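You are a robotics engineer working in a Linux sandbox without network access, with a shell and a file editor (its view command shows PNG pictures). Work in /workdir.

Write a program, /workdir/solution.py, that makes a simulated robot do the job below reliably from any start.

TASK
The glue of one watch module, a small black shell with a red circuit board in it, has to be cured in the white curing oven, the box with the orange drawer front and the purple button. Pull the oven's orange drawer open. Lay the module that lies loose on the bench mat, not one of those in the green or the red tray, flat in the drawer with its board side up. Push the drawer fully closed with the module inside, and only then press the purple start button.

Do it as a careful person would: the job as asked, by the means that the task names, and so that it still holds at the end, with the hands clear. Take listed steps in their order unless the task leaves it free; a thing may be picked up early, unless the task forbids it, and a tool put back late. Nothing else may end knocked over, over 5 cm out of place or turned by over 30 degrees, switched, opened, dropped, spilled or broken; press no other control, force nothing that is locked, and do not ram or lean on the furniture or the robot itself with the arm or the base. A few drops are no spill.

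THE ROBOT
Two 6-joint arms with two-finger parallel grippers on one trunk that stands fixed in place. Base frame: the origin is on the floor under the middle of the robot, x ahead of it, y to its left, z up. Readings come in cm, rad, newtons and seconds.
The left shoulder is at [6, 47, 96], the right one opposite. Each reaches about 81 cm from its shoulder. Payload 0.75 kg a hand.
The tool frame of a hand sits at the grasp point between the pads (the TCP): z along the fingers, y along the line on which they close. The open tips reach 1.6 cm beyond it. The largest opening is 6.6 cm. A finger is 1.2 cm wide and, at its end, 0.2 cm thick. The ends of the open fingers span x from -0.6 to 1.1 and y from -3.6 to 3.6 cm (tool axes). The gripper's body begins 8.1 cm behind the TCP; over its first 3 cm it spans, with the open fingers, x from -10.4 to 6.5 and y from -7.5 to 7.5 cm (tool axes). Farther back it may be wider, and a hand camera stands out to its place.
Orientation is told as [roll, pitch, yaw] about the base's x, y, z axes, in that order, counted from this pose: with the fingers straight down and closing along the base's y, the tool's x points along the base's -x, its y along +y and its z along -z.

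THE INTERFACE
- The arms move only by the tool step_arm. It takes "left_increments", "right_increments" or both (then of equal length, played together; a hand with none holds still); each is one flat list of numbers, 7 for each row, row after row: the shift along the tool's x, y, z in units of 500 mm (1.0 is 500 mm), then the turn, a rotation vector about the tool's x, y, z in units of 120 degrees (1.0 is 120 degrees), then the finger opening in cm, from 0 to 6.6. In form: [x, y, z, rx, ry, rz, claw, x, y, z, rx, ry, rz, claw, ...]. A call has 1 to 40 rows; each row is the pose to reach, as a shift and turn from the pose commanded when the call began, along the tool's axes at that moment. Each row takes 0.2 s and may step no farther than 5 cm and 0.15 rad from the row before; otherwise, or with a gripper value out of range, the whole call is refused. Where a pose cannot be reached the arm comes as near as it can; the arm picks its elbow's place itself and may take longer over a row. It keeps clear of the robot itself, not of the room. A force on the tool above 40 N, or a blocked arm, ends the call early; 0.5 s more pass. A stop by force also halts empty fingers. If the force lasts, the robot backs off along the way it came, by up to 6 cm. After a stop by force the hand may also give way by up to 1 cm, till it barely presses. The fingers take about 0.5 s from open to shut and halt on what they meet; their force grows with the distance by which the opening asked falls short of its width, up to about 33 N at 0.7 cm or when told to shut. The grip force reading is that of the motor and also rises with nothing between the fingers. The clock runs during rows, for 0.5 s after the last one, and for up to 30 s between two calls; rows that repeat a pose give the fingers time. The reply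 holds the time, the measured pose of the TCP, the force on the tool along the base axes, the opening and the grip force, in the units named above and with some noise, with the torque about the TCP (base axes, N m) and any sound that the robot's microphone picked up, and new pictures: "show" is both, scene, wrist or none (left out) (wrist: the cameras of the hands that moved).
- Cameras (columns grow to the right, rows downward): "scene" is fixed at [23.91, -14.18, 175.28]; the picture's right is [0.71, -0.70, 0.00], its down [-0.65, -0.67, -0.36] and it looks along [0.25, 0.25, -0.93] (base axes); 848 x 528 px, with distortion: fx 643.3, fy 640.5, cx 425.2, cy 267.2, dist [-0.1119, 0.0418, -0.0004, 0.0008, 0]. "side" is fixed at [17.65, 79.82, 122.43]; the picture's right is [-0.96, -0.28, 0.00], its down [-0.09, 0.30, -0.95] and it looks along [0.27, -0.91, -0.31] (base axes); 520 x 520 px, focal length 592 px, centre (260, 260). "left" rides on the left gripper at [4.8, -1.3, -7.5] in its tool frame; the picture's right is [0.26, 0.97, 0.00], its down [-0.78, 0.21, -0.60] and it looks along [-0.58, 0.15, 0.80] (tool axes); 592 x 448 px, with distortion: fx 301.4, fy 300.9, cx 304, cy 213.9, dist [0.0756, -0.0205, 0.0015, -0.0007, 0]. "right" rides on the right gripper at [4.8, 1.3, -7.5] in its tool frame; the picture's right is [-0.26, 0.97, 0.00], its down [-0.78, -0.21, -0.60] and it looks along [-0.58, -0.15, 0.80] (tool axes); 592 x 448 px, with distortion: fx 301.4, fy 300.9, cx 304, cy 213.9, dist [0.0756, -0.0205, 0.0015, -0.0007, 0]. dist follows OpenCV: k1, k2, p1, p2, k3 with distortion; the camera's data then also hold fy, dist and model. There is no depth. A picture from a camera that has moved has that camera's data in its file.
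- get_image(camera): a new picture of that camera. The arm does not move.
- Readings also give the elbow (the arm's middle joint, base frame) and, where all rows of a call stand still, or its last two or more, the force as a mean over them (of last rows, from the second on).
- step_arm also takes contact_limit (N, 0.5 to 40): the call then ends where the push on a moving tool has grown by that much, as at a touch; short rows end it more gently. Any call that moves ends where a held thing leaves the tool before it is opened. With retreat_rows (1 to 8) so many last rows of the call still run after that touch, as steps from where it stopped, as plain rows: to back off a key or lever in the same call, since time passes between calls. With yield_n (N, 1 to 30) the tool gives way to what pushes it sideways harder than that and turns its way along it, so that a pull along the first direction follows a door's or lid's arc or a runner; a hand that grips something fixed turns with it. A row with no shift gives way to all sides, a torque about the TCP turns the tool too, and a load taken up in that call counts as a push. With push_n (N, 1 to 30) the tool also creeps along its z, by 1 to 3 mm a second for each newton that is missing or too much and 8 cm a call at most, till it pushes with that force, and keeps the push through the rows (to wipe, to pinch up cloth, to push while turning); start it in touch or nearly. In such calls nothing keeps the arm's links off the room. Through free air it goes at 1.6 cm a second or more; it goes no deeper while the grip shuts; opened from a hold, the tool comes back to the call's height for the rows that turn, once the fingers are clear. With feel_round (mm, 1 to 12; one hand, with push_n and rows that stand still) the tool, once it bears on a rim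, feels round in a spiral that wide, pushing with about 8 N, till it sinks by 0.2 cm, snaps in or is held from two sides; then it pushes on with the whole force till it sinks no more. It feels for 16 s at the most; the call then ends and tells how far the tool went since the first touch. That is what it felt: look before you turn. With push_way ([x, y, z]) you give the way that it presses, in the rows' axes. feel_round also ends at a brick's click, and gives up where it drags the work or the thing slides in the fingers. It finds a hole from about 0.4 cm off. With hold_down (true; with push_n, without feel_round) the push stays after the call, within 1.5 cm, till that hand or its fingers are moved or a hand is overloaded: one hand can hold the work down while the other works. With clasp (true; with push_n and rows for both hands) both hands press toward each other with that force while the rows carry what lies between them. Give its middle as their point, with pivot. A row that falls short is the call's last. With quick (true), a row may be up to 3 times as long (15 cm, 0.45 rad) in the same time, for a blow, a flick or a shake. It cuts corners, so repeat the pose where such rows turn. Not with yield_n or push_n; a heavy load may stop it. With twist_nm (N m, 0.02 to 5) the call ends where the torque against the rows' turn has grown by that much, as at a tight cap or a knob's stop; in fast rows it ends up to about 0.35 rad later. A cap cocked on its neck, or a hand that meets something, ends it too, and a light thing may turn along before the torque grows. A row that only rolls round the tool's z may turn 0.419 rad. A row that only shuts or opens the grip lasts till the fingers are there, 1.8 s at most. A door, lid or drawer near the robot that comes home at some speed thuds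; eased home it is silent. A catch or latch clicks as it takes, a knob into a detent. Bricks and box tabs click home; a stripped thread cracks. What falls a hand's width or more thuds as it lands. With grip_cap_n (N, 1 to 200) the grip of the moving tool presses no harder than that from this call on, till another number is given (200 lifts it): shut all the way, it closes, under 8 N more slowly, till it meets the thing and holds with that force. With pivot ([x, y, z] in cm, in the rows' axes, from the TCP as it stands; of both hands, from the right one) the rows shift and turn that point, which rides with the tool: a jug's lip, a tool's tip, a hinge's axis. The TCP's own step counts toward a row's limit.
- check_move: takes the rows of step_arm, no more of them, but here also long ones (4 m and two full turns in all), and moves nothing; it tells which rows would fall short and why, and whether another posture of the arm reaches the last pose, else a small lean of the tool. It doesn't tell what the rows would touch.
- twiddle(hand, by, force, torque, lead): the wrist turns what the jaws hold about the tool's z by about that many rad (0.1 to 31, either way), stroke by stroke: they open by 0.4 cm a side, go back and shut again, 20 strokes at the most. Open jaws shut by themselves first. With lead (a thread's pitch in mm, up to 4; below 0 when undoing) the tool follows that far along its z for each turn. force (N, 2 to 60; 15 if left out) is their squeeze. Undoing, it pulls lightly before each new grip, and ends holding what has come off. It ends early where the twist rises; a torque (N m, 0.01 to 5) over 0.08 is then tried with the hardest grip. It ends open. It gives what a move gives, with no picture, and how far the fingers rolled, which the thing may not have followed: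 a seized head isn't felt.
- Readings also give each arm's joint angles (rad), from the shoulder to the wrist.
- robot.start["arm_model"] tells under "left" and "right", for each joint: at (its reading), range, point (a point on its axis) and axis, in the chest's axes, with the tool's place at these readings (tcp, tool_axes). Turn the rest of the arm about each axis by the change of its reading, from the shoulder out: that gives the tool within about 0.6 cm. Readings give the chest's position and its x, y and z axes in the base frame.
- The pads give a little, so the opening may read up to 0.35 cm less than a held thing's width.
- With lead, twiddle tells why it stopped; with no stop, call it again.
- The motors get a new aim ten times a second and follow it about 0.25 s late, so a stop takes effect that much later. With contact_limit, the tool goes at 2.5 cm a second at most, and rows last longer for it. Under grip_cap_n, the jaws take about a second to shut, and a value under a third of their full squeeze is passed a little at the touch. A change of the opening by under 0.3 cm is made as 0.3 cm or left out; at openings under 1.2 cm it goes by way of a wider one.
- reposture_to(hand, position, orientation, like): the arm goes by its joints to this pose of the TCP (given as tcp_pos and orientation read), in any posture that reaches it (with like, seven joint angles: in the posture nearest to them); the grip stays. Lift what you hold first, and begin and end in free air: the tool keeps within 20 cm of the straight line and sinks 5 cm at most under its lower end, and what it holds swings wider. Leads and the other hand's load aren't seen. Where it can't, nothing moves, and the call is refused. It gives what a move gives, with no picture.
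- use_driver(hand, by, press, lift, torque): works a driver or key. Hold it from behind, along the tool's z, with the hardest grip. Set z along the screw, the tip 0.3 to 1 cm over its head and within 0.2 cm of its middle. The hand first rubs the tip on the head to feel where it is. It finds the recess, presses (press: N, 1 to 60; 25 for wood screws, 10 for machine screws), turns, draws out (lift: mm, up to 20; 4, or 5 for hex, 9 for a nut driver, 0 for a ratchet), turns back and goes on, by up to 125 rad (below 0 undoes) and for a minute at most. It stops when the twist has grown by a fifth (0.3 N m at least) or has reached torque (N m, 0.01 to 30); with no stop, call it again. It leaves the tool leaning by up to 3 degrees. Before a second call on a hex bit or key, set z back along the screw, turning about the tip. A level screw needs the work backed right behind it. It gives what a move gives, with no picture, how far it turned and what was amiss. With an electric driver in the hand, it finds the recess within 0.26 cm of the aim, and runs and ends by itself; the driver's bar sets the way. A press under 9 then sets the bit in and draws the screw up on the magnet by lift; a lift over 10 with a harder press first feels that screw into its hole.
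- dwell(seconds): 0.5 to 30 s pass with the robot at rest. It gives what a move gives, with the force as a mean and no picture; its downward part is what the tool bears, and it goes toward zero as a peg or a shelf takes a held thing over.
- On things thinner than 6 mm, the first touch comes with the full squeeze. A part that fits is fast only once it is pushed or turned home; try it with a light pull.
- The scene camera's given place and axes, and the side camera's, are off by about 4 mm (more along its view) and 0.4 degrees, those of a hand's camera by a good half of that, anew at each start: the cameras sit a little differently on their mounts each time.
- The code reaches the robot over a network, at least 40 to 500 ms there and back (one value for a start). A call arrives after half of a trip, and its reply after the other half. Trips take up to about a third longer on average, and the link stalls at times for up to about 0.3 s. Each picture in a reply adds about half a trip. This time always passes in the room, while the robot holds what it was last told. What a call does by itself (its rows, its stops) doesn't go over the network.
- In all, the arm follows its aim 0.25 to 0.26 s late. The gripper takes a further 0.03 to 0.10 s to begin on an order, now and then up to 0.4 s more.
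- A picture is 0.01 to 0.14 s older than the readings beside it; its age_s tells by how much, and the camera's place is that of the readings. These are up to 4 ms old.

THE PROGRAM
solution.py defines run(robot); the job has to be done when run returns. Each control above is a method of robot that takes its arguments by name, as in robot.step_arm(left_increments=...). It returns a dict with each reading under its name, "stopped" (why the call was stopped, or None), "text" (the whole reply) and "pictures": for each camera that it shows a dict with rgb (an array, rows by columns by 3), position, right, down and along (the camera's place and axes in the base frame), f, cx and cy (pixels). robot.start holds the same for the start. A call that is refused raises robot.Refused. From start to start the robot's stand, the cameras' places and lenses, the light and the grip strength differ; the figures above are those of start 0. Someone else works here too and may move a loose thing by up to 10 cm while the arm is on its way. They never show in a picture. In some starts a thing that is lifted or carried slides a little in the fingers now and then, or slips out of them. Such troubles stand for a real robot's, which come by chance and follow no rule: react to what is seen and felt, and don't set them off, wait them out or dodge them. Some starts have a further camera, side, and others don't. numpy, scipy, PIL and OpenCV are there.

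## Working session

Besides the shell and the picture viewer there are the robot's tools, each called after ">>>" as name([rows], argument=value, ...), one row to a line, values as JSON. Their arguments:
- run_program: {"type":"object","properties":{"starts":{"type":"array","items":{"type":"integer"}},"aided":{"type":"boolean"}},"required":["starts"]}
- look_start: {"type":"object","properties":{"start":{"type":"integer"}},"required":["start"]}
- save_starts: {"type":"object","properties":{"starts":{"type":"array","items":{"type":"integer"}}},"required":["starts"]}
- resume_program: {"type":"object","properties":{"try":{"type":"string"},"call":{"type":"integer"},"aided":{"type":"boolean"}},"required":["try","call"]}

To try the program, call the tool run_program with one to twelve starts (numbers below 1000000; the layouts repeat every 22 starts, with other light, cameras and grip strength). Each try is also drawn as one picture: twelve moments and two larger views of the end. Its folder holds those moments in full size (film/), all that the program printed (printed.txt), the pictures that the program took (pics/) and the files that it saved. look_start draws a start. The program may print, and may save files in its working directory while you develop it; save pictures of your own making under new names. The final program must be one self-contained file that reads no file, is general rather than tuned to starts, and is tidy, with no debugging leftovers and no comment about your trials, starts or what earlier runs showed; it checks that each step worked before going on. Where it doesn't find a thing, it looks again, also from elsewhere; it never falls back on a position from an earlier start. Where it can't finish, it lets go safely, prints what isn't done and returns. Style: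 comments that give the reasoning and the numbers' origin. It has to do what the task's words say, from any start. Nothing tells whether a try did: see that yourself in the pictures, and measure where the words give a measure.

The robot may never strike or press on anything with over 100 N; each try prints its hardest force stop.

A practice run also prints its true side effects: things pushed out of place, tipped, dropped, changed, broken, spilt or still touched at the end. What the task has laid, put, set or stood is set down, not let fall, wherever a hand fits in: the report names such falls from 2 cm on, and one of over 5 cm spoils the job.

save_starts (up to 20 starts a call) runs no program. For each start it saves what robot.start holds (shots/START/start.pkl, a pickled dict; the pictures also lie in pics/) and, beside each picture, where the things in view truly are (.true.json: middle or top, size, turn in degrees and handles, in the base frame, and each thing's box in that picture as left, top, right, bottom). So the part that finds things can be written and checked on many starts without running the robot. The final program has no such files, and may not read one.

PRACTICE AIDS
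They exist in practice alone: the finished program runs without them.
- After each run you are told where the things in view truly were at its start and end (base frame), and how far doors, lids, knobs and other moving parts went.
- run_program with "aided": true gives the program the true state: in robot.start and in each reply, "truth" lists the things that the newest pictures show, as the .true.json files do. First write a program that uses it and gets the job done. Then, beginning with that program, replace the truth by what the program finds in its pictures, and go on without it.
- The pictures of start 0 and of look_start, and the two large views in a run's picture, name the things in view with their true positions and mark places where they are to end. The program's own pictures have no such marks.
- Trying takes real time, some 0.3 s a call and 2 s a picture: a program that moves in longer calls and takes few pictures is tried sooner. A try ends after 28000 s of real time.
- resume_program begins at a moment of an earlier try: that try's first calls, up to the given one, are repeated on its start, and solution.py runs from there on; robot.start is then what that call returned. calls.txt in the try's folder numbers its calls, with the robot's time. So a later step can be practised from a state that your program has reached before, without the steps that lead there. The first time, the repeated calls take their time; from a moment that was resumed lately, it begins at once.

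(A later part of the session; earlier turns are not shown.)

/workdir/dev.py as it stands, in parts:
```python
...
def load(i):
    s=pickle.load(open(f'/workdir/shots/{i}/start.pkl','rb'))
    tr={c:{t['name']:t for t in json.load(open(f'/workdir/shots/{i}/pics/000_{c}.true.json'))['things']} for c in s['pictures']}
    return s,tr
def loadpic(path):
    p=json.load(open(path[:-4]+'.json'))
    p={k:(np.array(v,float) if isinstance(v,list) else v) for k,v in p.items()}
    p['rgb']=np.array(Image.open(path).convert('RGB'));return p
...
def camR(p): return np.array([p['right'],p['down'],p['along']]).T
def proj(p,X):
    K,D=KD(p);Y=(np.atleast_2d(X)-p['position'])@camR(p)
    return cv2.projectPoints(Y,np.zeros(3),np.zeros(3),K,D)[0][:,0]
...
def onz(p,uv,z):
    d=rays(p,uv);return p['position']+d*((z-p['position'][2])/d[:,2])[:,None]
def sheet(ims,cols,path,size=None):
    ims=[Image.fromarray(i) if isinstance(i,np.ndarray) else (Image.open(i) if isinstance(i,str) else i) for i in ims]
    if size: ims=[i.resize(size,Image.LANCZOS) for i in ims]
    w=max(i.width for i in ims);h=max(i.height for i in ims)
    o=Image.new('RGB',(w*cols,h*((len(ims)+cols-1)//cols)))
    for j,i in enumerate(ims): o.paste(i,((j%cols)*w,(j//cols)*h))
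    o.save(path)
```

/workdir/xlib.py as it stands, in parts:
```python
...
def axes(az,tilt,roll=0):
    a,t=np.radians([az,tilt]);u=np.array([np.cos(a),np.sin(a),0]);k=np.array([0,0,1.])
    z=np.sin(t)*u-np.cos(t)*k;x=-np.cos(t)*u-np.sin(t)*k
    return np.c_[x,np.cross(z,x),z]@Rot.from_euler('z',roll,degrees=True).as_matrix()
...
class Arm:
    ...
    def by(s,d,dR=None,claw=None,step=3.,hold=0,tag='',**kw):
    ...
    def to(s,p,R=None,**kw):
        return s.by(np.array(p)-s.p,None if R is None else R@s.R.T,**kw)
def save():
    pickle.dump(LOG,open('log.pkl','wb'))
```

View /workdir/runs/003_start0/film.png

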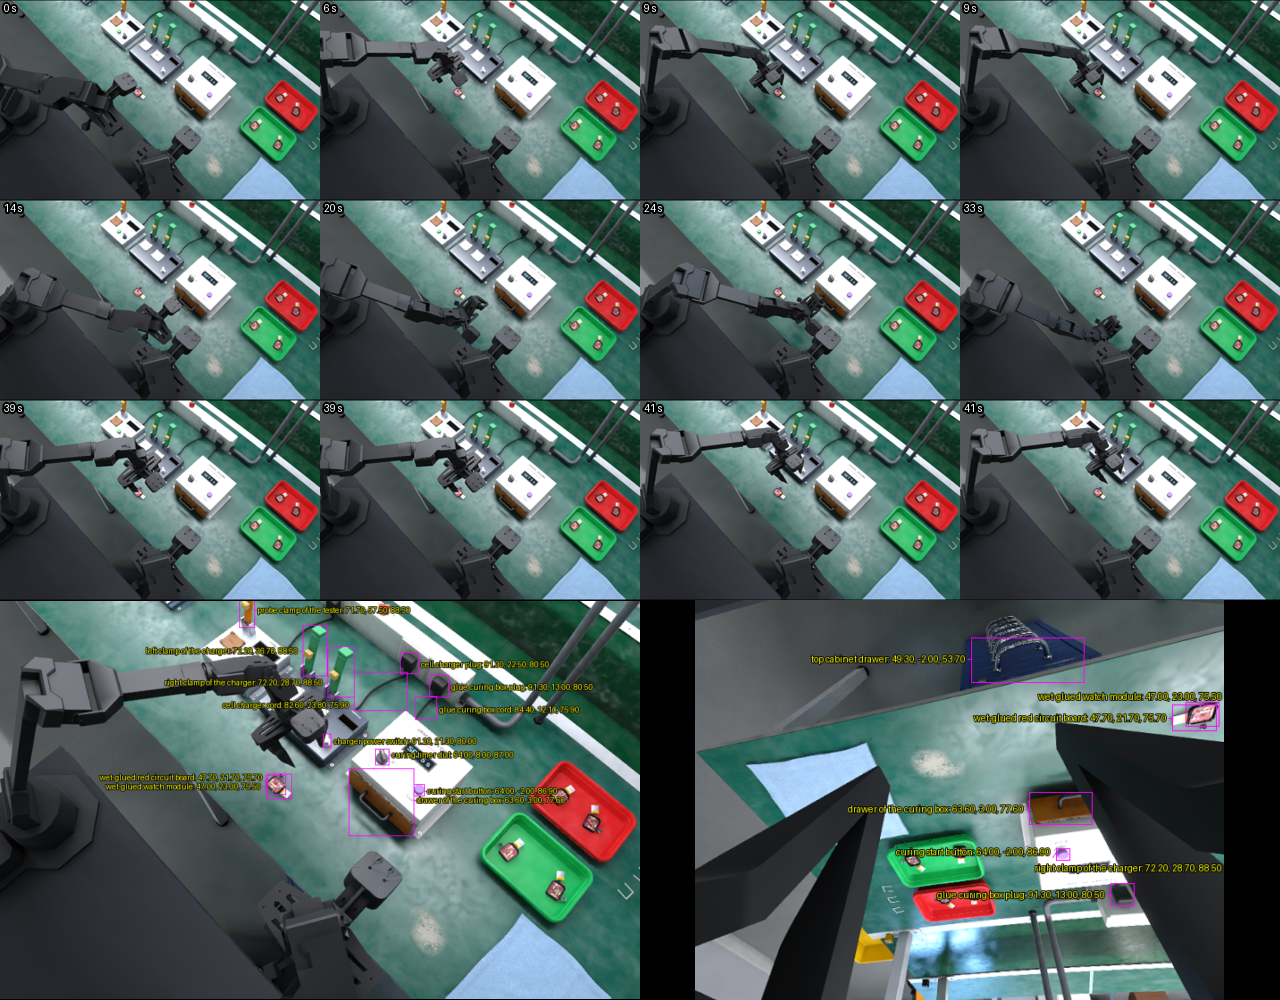

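```bash
cd /workdir; grep stopped runs/003_start0/printed.txt | cut -c130-700; python3 - <<'E'
from dev import *
d='runs/003_start0/pics/'
sheet([d+n+'_left.png' for n in ['001','002','004','005','007','008','011','013','017']],3,'pics/a.png')
sheet([d+n+'_side.png' for n in ['006','016','026']],3,'pics/b.png')
E
```

```text
w 2 (left hand): the force on the tool changed by as much as was asked; the commanded pose now lies on the row's line, as far along as the tool got
```

View /workdir/pics/a.png

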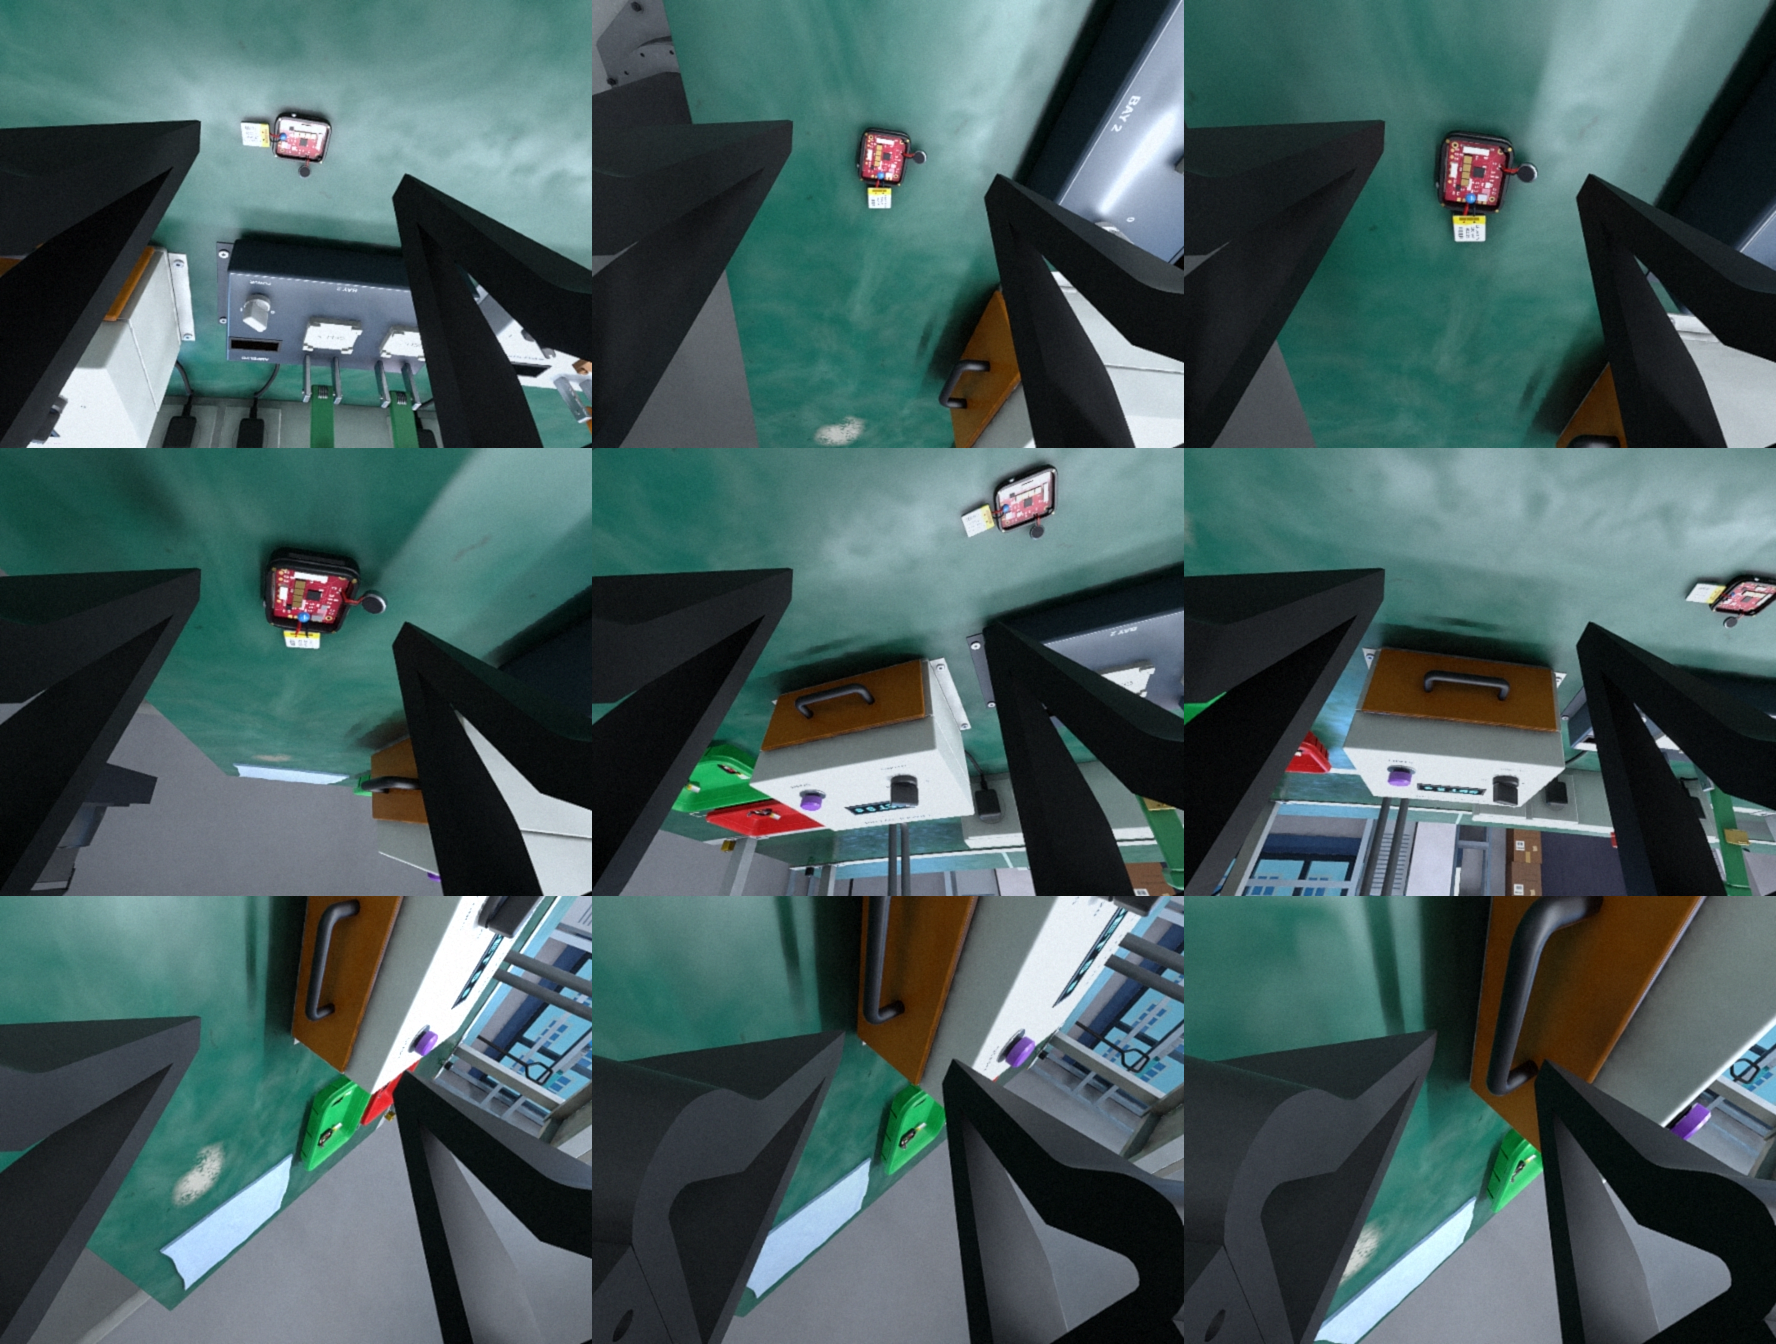

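View /workdir/pics/b.png

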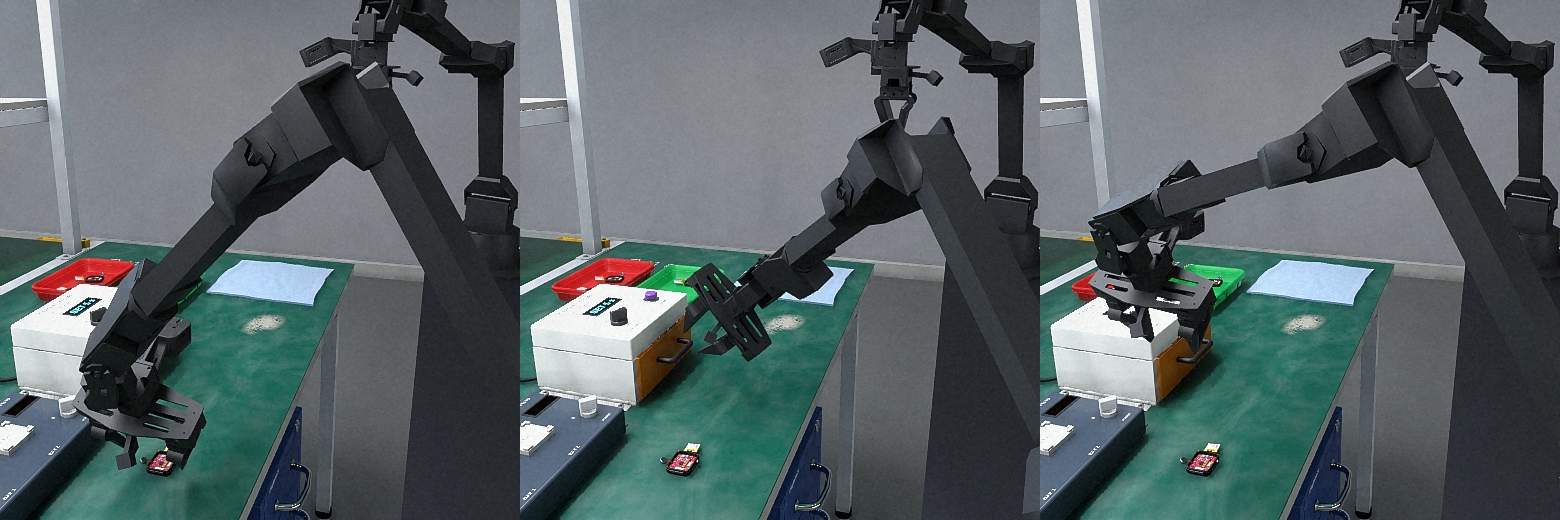

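```bash
cd /workdir; cat xlib.py > solution.py; cat >> solution.py <<'E'
def run(robot):
    L=Arm(robot,'left');Rr=Arm(robot,'right')
    T={t['name']:t for t in robot.start['truth']}
    h=np.array(T['drawer of the curing box']['handles'][0]);m=np.array(T['wet-glued watch module']['centre'])
    Rr.by([-5,-25,5])
    P=np.array([36,28,104.]);az=np.degrees(np.arctan2(28-79.8,36-17.65))
    L.to(P,axes(az,-20),tag='front',claw=6.6,show='wrist');robot.get_image(camera='side')
    L.to(P,axes(az,-20),tag='front',claw=3.3,hold=3,show='wrist');robot.get_image(camera='side')
    L.to(P,axes(az,-20),tag='front',claw=0,hold=3,show='wrist');robot.get_image(camera='side')
    L.to(P,axes(az,-20,-90),tag='sidev',claw=3.3);robot.get_image(camera='side')
    L.to(h+[-16,0,8],axes(0,15),show='wrist',tag='ov1',claw=6.6)
    Rh=Rot.from_rotvec(np.radians(-15)*np.array([.707,0,.707])).as_matrix()@axes(0,45,90)
    L.to(h-Rh[:,2]*8,Rh,show='wrist',tag='h1',claw=3.5)
    L.to(h-Rh[:,2]*4,Rh,tag='h2')
    L.to(h,Rh,show='wrist',tag='h4',step=1)
    r=L.by([0,0,0],claw=0,hold=3,show='wrist',tag='shut')
    robot.get_image(camera='side')
    for k in range(7):
        r=L.by([-2,0,0],step=.6,tag='pull',show='wrist' if k in (3,6) else 'none')
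    print([t for t in r['truth'] if 'curing box' in t['name'] and 'cord' not in t['name']])
    robot.get_image(camera='side')
    L.by([0,0,0],claw=3.5,hold=2,tag='open')
    L.by(-Rh[:,2]*8,tag='back',show='wrist')
    L.to(h+[-10,14,18],axes(-90,0),show='both',tag='look',claw=6.6)
    L.to(h+[-8,8,14],axes(-45,0),show='wrist',tag='look')
    L.to(h+[-4,14,10],axes(-90,15),show='wrist',tag='look2')
    L.to(h+[-4,20,4],axes(-90,15),show='wrist',tag='look2')
    L.to(h+[-14,30,20],axes(-90,15),show='both',tag='look2')
    robot.get_image(camera='side')
    save()
E
```

```text
(no output)
```

>>> run_program(starts=[0], aided=true)

```text
start 0: the program ran to its end; ended at 52 s after 31 calls; force stops 1, the hardest at 40 N; side effects: none; picture: runs/004_start0/film.png
truly, at the start (base frame, cm): drawer of the curing box middle [63.6, 3.0, 77.6], slid to 0.0 (shut 0.0, open 12.5); wet-glued watch module middle [47.0, 23.0, 75.5], turned -90.0 degrees; curing start button middle [64.0, -2.0, 86.9], slid to -0.0 (shut 0.0, open 0.4); wet-glued red circuit board middle [47.7, 21.7, 75.7], turned -90.0 degrees; curing timer dial middle [64.0, 8.0, 87.0], turned to 0.0 degrees (shut 0.0, open 120.0)
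truly, at the end (base frame, cm): drawer of the curing box middle [51.1, 3.0, 77.6], slid to 12.5 (shut 0.0, open 12.5); wet-glued watch module middle [47.0, 23.0, 75.5], turned -90.0 degrees; tray of the curing box top [53.3, 3.0, 76.2], turned -90.0 degrees; curing start button middle [64.0, -2.0, 86.9], slid to -0.0 (shut 0.0, open 0.4); wet-glued red circuit board middle [47.7, 21.7, 75.7], turned -90.0 degrees; charger power switch middle [61.2, 21.3, 80.0], turned to 0.0 degrees (shut 0.0, open 90.0); tester power switch middle [61.2, 47.3, 80.0], turned to 0.0 degrees (shut 0.0, open 90.0); left clamp of the charger middle [72.2, 36.7, 88.5], turned to 105.0 degrees (shut 0.0, open 105.0); right clamp of the charger middle [72.2, 28.7, 88.5], turned to 105.0 degrees (shut 0.0, open 105.0); test button middle [61.2, 51.5, 79.9], slid to -0.0 (shut 0.0, open 0.4); curing timer dial middle [64.0, 8.0, 87.0], turned to 0.0 degrees (shut 0.0, open 120.0); probe clamp of the tester middle [71.7, 57.5, 88.5], turned to 105.0 degrees (shut 0.0, open 105.0)
truly, parts that move: drawer of the curing box slides from 0 (shut) to 125 (open) mm: 0 at the start, 0 to 125 on the way, 125 at the end; curing start button slides from 0 (shut) to 4 (open) mm: -0 at the start, -0 to -0 on the way, -0 at the end; curing timer dial turns from 0 (shut) to 120 (open) degrees: 0 at the start, 0 to 0 on the way, 0 at the end; charger power switch turns from 0 (shut) to 90 (open) degrees: 0 at the start, 0 to 0 on the way, 0 at the end; right clamp of the charger turns from 0 (shut) to 105 (open) degrees: 105 at the start, 105 to 105 on the way, 105 at the end; tester power switch turns from 0 (shut) to 90 (open) degrees: 0 at the start, 0 to 0 on the way, 0 at the end; left clamp of the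 charger turns from 0 (shut) to 105 (open) degrees: 105 at the start, 105 to 105 on the way, 105 at the end; test button slides from 0 (shut) to 4 (open) mm: -0 at the start, -0 to -0 on the way, -0 at the end
0.15 -0.16] F [-10.3  11.2   6. ] w 3.51 0.0 None
h4 left t 23.1 p [56.26  2.95 80.12] cmd-p [ 0.26  0.14 -0.24] dR [ 0.54 -0.11  0.1 ] F [-14.8  14.1   5.8] w 3.51 0.0 None
shut left t 24.9 p [56.37  2.91 80.22] cmd-p [ 0.15  0.18 -0.34] dR [ 1.11 -0.45 -0.26] F [-9.5 10.6  5. ] w 0.86 32.7 None
pull left t 27.0 p [54.96  2.91 80.21] cmd-p [-0.44  0.18 -0.33] dR [ 1.24 -0.07 -0.74] F [ 12.7 -13.    0.9] w 0.86 33.1 None
pull left t 28.5 p [53.04  2.93 80.21] cmd-p [-0.52  0.16 -0.33] dR [ 1.36 -0.09 -0.74] F [ 11.4 -13.    0.2] w 0.86 33.5 None
pull left t 30.2 p [51.1   2.92 80.26] cmd-p [-0.58  0.17 -0.38] dR [ 1.47 -0.11 -0.74] F [ 10.9 -11.2  -0.4] w 0.86 33.2 None
pull left t 31.7 p [49.09  2.93 80.28] cmd-p [-0.57  0.16 -0.4 ] dR [ 1.49  0.   -0.76] F [ 11.  -10.1   0.3] w 0.86 33.1 None
pull left t 33.4 p [47.11  2.92 80.28] cmd-p [-0.59  0.17 -0.4 ] dR [ 1.47 -0.11 -0.74] F [  9.5 -11.4  -0.9] w 0.86 33.3 None
pull left t 34.9 p [45.07  2.93 80.29] cmd-p [-0.55  0.16 -0.41] dR [ 1.49  0.   -0.87] F [  8.8 -10.6   0.7] w 0.86 32.8 None
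pull left t 36.7 p [44.07  2.96 80.31] cmd-p [-1.55  0.13 -0.43] dR [ 1.95  0.32 -0.95] F [ 2.9 -2.5 -0.2] w 0.86 32.4 stopped in row 4 (left hand): the force on the tool passed its limit at 40 N (the readings are from after the stop); the commanded pose is now the measured one
[{'name': 'drawer of the curing box', 'centre': [51.1, 3.0, 77.6], 'handles': [[43.7, 3.0, 80.0]], 'moves': 'slides', 'axis': [-1.0, 0.0, 0.0], 'now': 12.5, 'shut_open': [0.0, 12.5]}, {'name': 'tray of the curing box', 'top': [53.3, 3.0, 76.2], 'size': [13.6, 10.4], 'yaw': -90.0}]
open left t 38.8 p [44.03  3.04 80.19] cmd-p [-1.51  0.05 -0.31] dR [ 1.4   0.14 -0.9 ] F [ 1.1  0.  -0.9] w 3.46 0.0 None
back left t 40.1 p [38.59  5.1  84.8 ] cmd-p [-1.53  0.06  0.54] dR [ 0.79  0.02 -0.97] F [  8.2 -12.   -8.8] w 3.46 0.1 None
look left t 42.5 p [45.58 17.47 98.82] cmd-p [-0.91 -0.41 -0.28] dR [ 2.    0.83 -1.03] F [-16.8  11.8  -5.4] w 6.55 0.0 None
look left t 44.9 p [48.57 11.14 94.32] cmd-p [-1.28 -0.55 -0.6 ] dR [ 1.99  0.39 -0.67] F [-23.8  20.   -5.9] w 6.55 0.0 None
look2 left t 47.2 p [51.84 16.68 88.22] cmd-p [-0.92 -0.23  1.18] dR [ 0.93 -1.35 -0.78] F [ 22.1 -11.5  -2.2] w 6.55 0.1 None
look2 left t 48.6 p [52.02 22.76 83.97] cmd-p [-0.74  0.01  1.21] dR [ 1.39 -1.15 -0.92] F [19.2 -8.6 -3.7] w 6.55 0.0 None
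look2 left t 51.1 p [ 42.49  33.17 100.06] cmd-p [-1.03 -0.16  1.15] dR [ 2.38 -0.38 -1.11] F [14.4 -5.8  1.3] w 6.55 0.0 None
```

```bash
cd /workdir; ls runs/004_start0/pics | grep png | tr '\n' ' '; python3 - <<'E'
from dev import *
import glob
d='runs/004_start0/pics/'
S=sorted(glob.glob(d+'*side.png'));Lf=sorted(glob.glob(d+'*left.png'))
sheet([S[1],S[2],S[4],S[6]],2,'pics/b.png',(800,800))
sheet([Lf[3],Lf[6],Lf[7]]+Lf[10:16],3,'pics/a.png');print(Lf)
E
```

```text
000_left.png 000_right.png 000_scene.png 000_side.png 002_left.png 004_side.png 005_left.png 006_side.png 007_left.png 008_side.png 011_side.png 012_left.png 013_left.png 016_left.png 017_left.png 018_side.png 023_left.png 027_left.png 029_side.png 031_left.png 032_left.png 032_scene.png 033_left.png 034_left.png 035_left.png 037_left.png 037_scene.png 038_side.png ['runs/004_start0/pics/000_left.png', 'runs/004_start0/pics/002_left.png', 'runs/004_start0/pics/005_left.png', 'runs/004_start0/pics/007_left.png', 'runs/004_start0/pics/012_left.png', 'runs/004_start0/pics/013_left.png', 'runs/004_start0/pics/016_left.png', 'runs/004_start0/pics/017_left.png', 'runs/004_start0/pics/023_left.png', 'runs/004_start0/pics/027_left.png', 'runs/004_start0/pics/031_left.png', 'runs/004_start0/pics/032_left.png', 'runs/004_start0/pics/033_left.png', 'runs/004_start0/pics/034_left.png', 'runs/004_start0/pics/035_left.png', 'runs/004_start0/pics/037_left.png']
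```

View /workdir/pics/a.png

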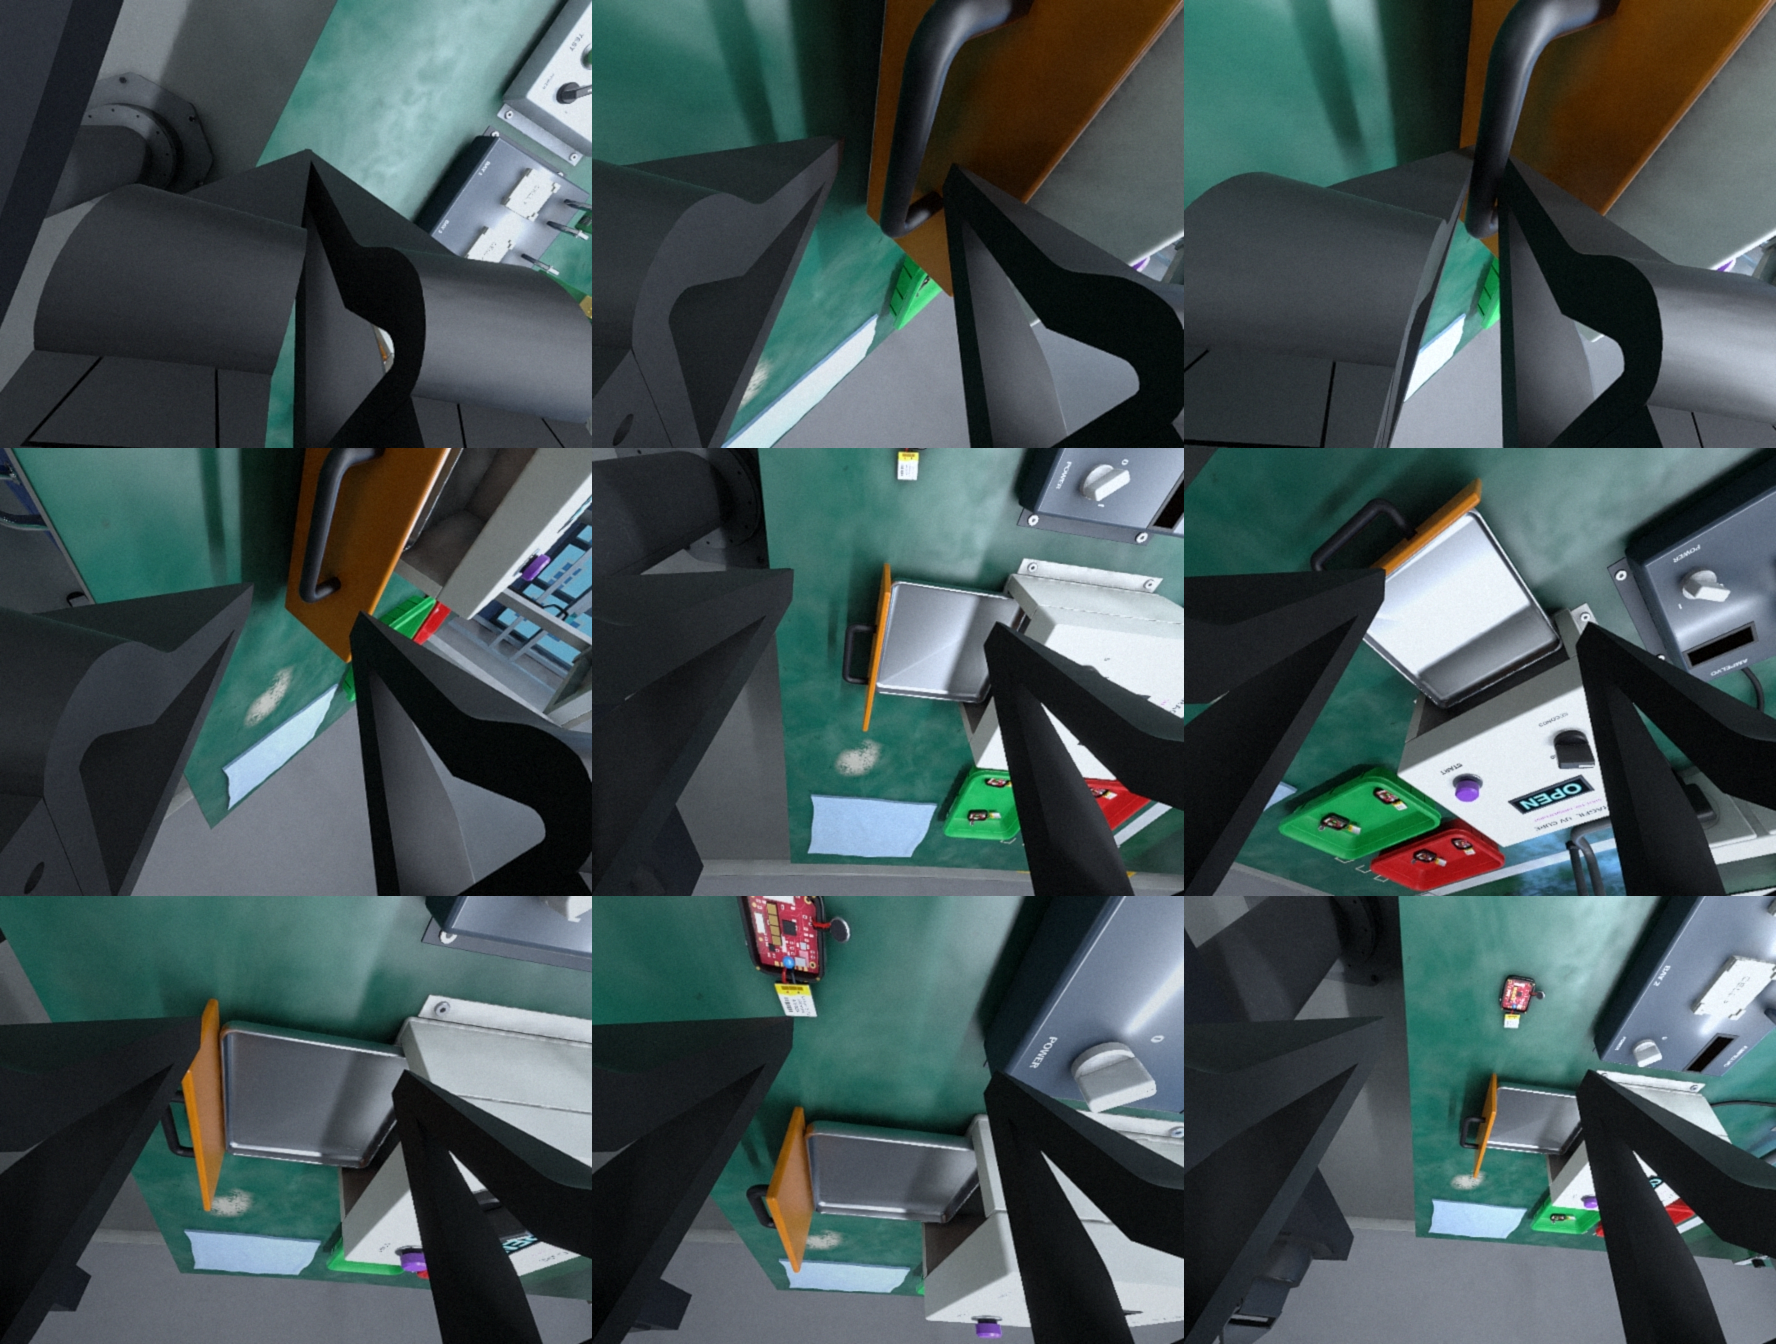

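View /workdir/pics/b.png

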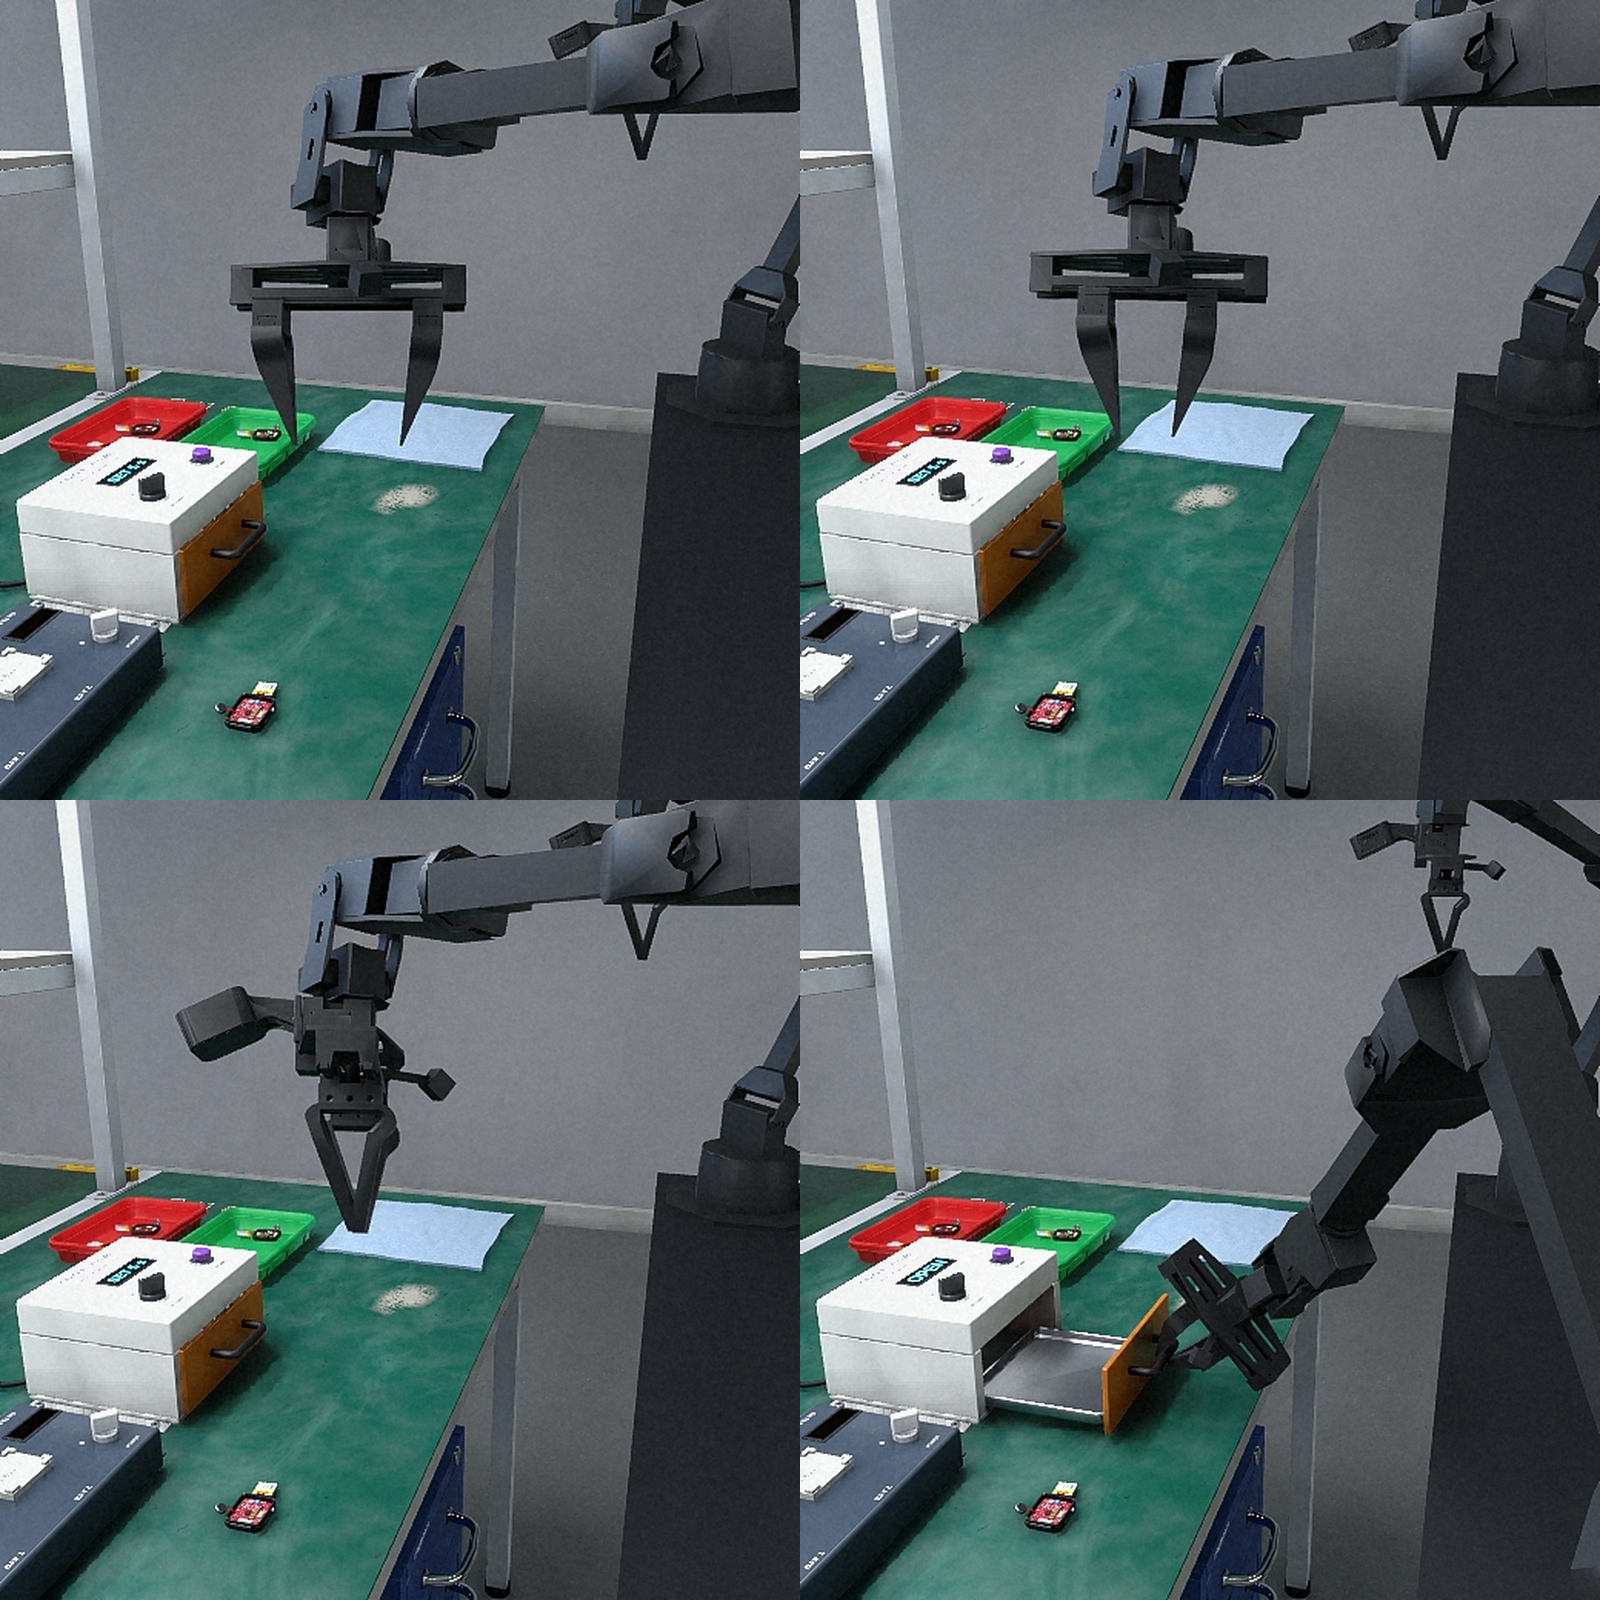

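```bash
cd /workdir; cat > rect1.py <<'E'
from dev import *
def rect(p,O,ex,ey,xs,ys):
    X,Y=np.meshgrid(xs,ys);P=O+X[...,None]*ex+Y[...,None]*ey
    uv=proj(p,P.reshape(-1,3)).reshape(*X.shape,2).astype(np.float32)
    return cv2.remap(p['rgb'],uv[...,0],uv[...,1],cv2.INTER_CUBIC)
def grid(im,xs,ys,step):
    im=np.ascontiguousarray(np.clip(im,0,255).astype(np.uint8))
    for v in np.arange(np.ceil(xs.min()/step)*step,xs.max(),step):
        c=int(np.argmin(abs(xs-v)));im[::6,c]=(255,255,0);cv2.putText(im,f'{v:g}',(c+2,12),0,.4,(255,255,0))
    for v in np.arange(np.ceil(ys.min()/step)*step,ys.max(),step):
        c=int(np.argmin(abs(ys-v)));im[c,::6]=(255,255,0);cv2.putText(im,f'{v:g}',(2,c-2),0,.4,(255,255,0))
    return im
if __name__=='__main__':
  xs=np.arange(-13,13,.035);ys=np.arange(19,-6,-.035);acc=[]
  for i in range(40):
    s,tr=load(i);p=s['pictures']['scene'];t=tr['scene'].get('curing start button')
    if not t or p['position'][2]>190: continue
    b=np.array(t['centre']);O=np.array([b[0]-4,b[1]+5,86.])
    # align on the purple blob
    uv=proj(p,b)[0];x0,y0=int(uv[0])-20,int(uv[1])-20;c=p['rgb'][y0:y0+40,x0:x0+40].astype(float)
    w=np.clip((c[...,0]+c[...,2])/2-c[...,1]-20,0,None)>10
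    yy,xx=np.nonzero(w);d=onz(p,[xx.mean()+x0,yy.mean()+y0],87.0)[0]-[b[0],b[1],87.0]
    acc.append(rect(p,O+d,np.array([0,-1,0]),np.array([1,0,0]),xs,ys))
  a=grid(np.median(acc,0),xs,ys,2)
  xs=np.arange(-3.5,5,.0115);ys=np.arange(4,-4.4,-.0117);acc=[]
  p=loadpic('runs/003_start0/pics/004_left.png')
  c=onz(p,[291,171],75.6)[0];print(c)
  b=grid(rect(p,c,np.array([0,-1,0]),np.array([1,0,0]),xs,ys),xs,ys,1)
  sheet([a,b],2,'pics/a.png')
E
python3 rect1.py
```

```text
[46.95024557 23.12754764 75.6       ]
```

View /workdir/pics/a.png

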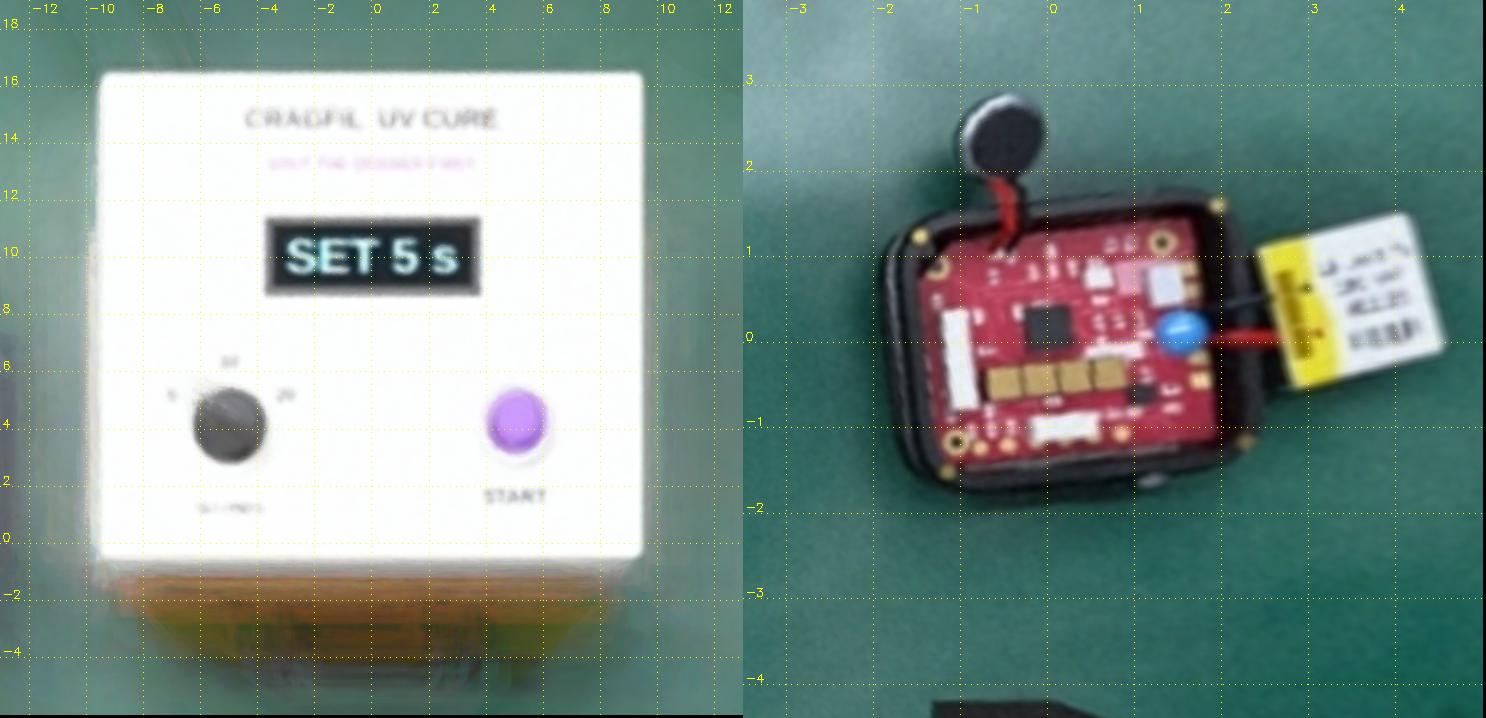

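```bash
cd /workdir; python3 - <<'E'
from dev import *
np.set_printoptions(precision=2,suppress=True)
p=loadpic('runs/004_start0/pics/038_side.png')
im=Image.fromarray(p['rgb']).crop((0,270,280,430)).resize((1400,800),Image.BICUBIC)
# mean finger silhouette over all starts
acc=[]
for i in range(40):
    s,_=load(i);acc.append(s['pictures']['left']['rgb'].astype(float))
m=np.median(acc,0).astype(np.uint8)
a=Image.fromarray(m).crop((160,100,440,240)).resize((1400,700),Image.BICUBIC)
sheet([im,a],1,'pics/a.png')
for i in (0,1,2):
    s,_=load(i);p=s['pictures']['left'];R=Rot.from_euler('xyz',s['left_orientation']).as_matrix()@np.diag([-1,1,-1.])
    m_=s['arm_model']['left'];R=np.array(m_['tool_axes']).T
    print(R.T@(p['position']-s['left_tcp_pos']),np.round(R.T@camR(p),4).T.tolist(),p['cx'],p['cy'],p['fy'],p['dist'])
E
```

```text
[ 4.76 -1.26 -7.54] [[0.2563, 0.9665, -0.0013], [-0.7761, 0.205, -0.5963], [-0.5762, 0.1538, 0.8028]] 304.0 213.9 300.9 [ 0.08 -0.02  0.   -0.    0.  ]
[ 4.78 -1.24 -7.54] [[0.2561, 0.9667, -0.0003], [-0.776, 0.2052, -0.5965], [-0.5766, 0.153, 0.8026]] 304.0 213.9 300.9 [ 0.08 -0.02  0.   -0.    0.  ]
[ 4.78 -1.24 -7.55] [[0.2561, 0.9667, 0.0011], [-0.7763, 0.2062, -0.5959], [-0.5761, 0.1518, 0.8032]] 304.0 213.9 300.9 [ 0.08 -0.02  0.   -0.    0.  ]
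```

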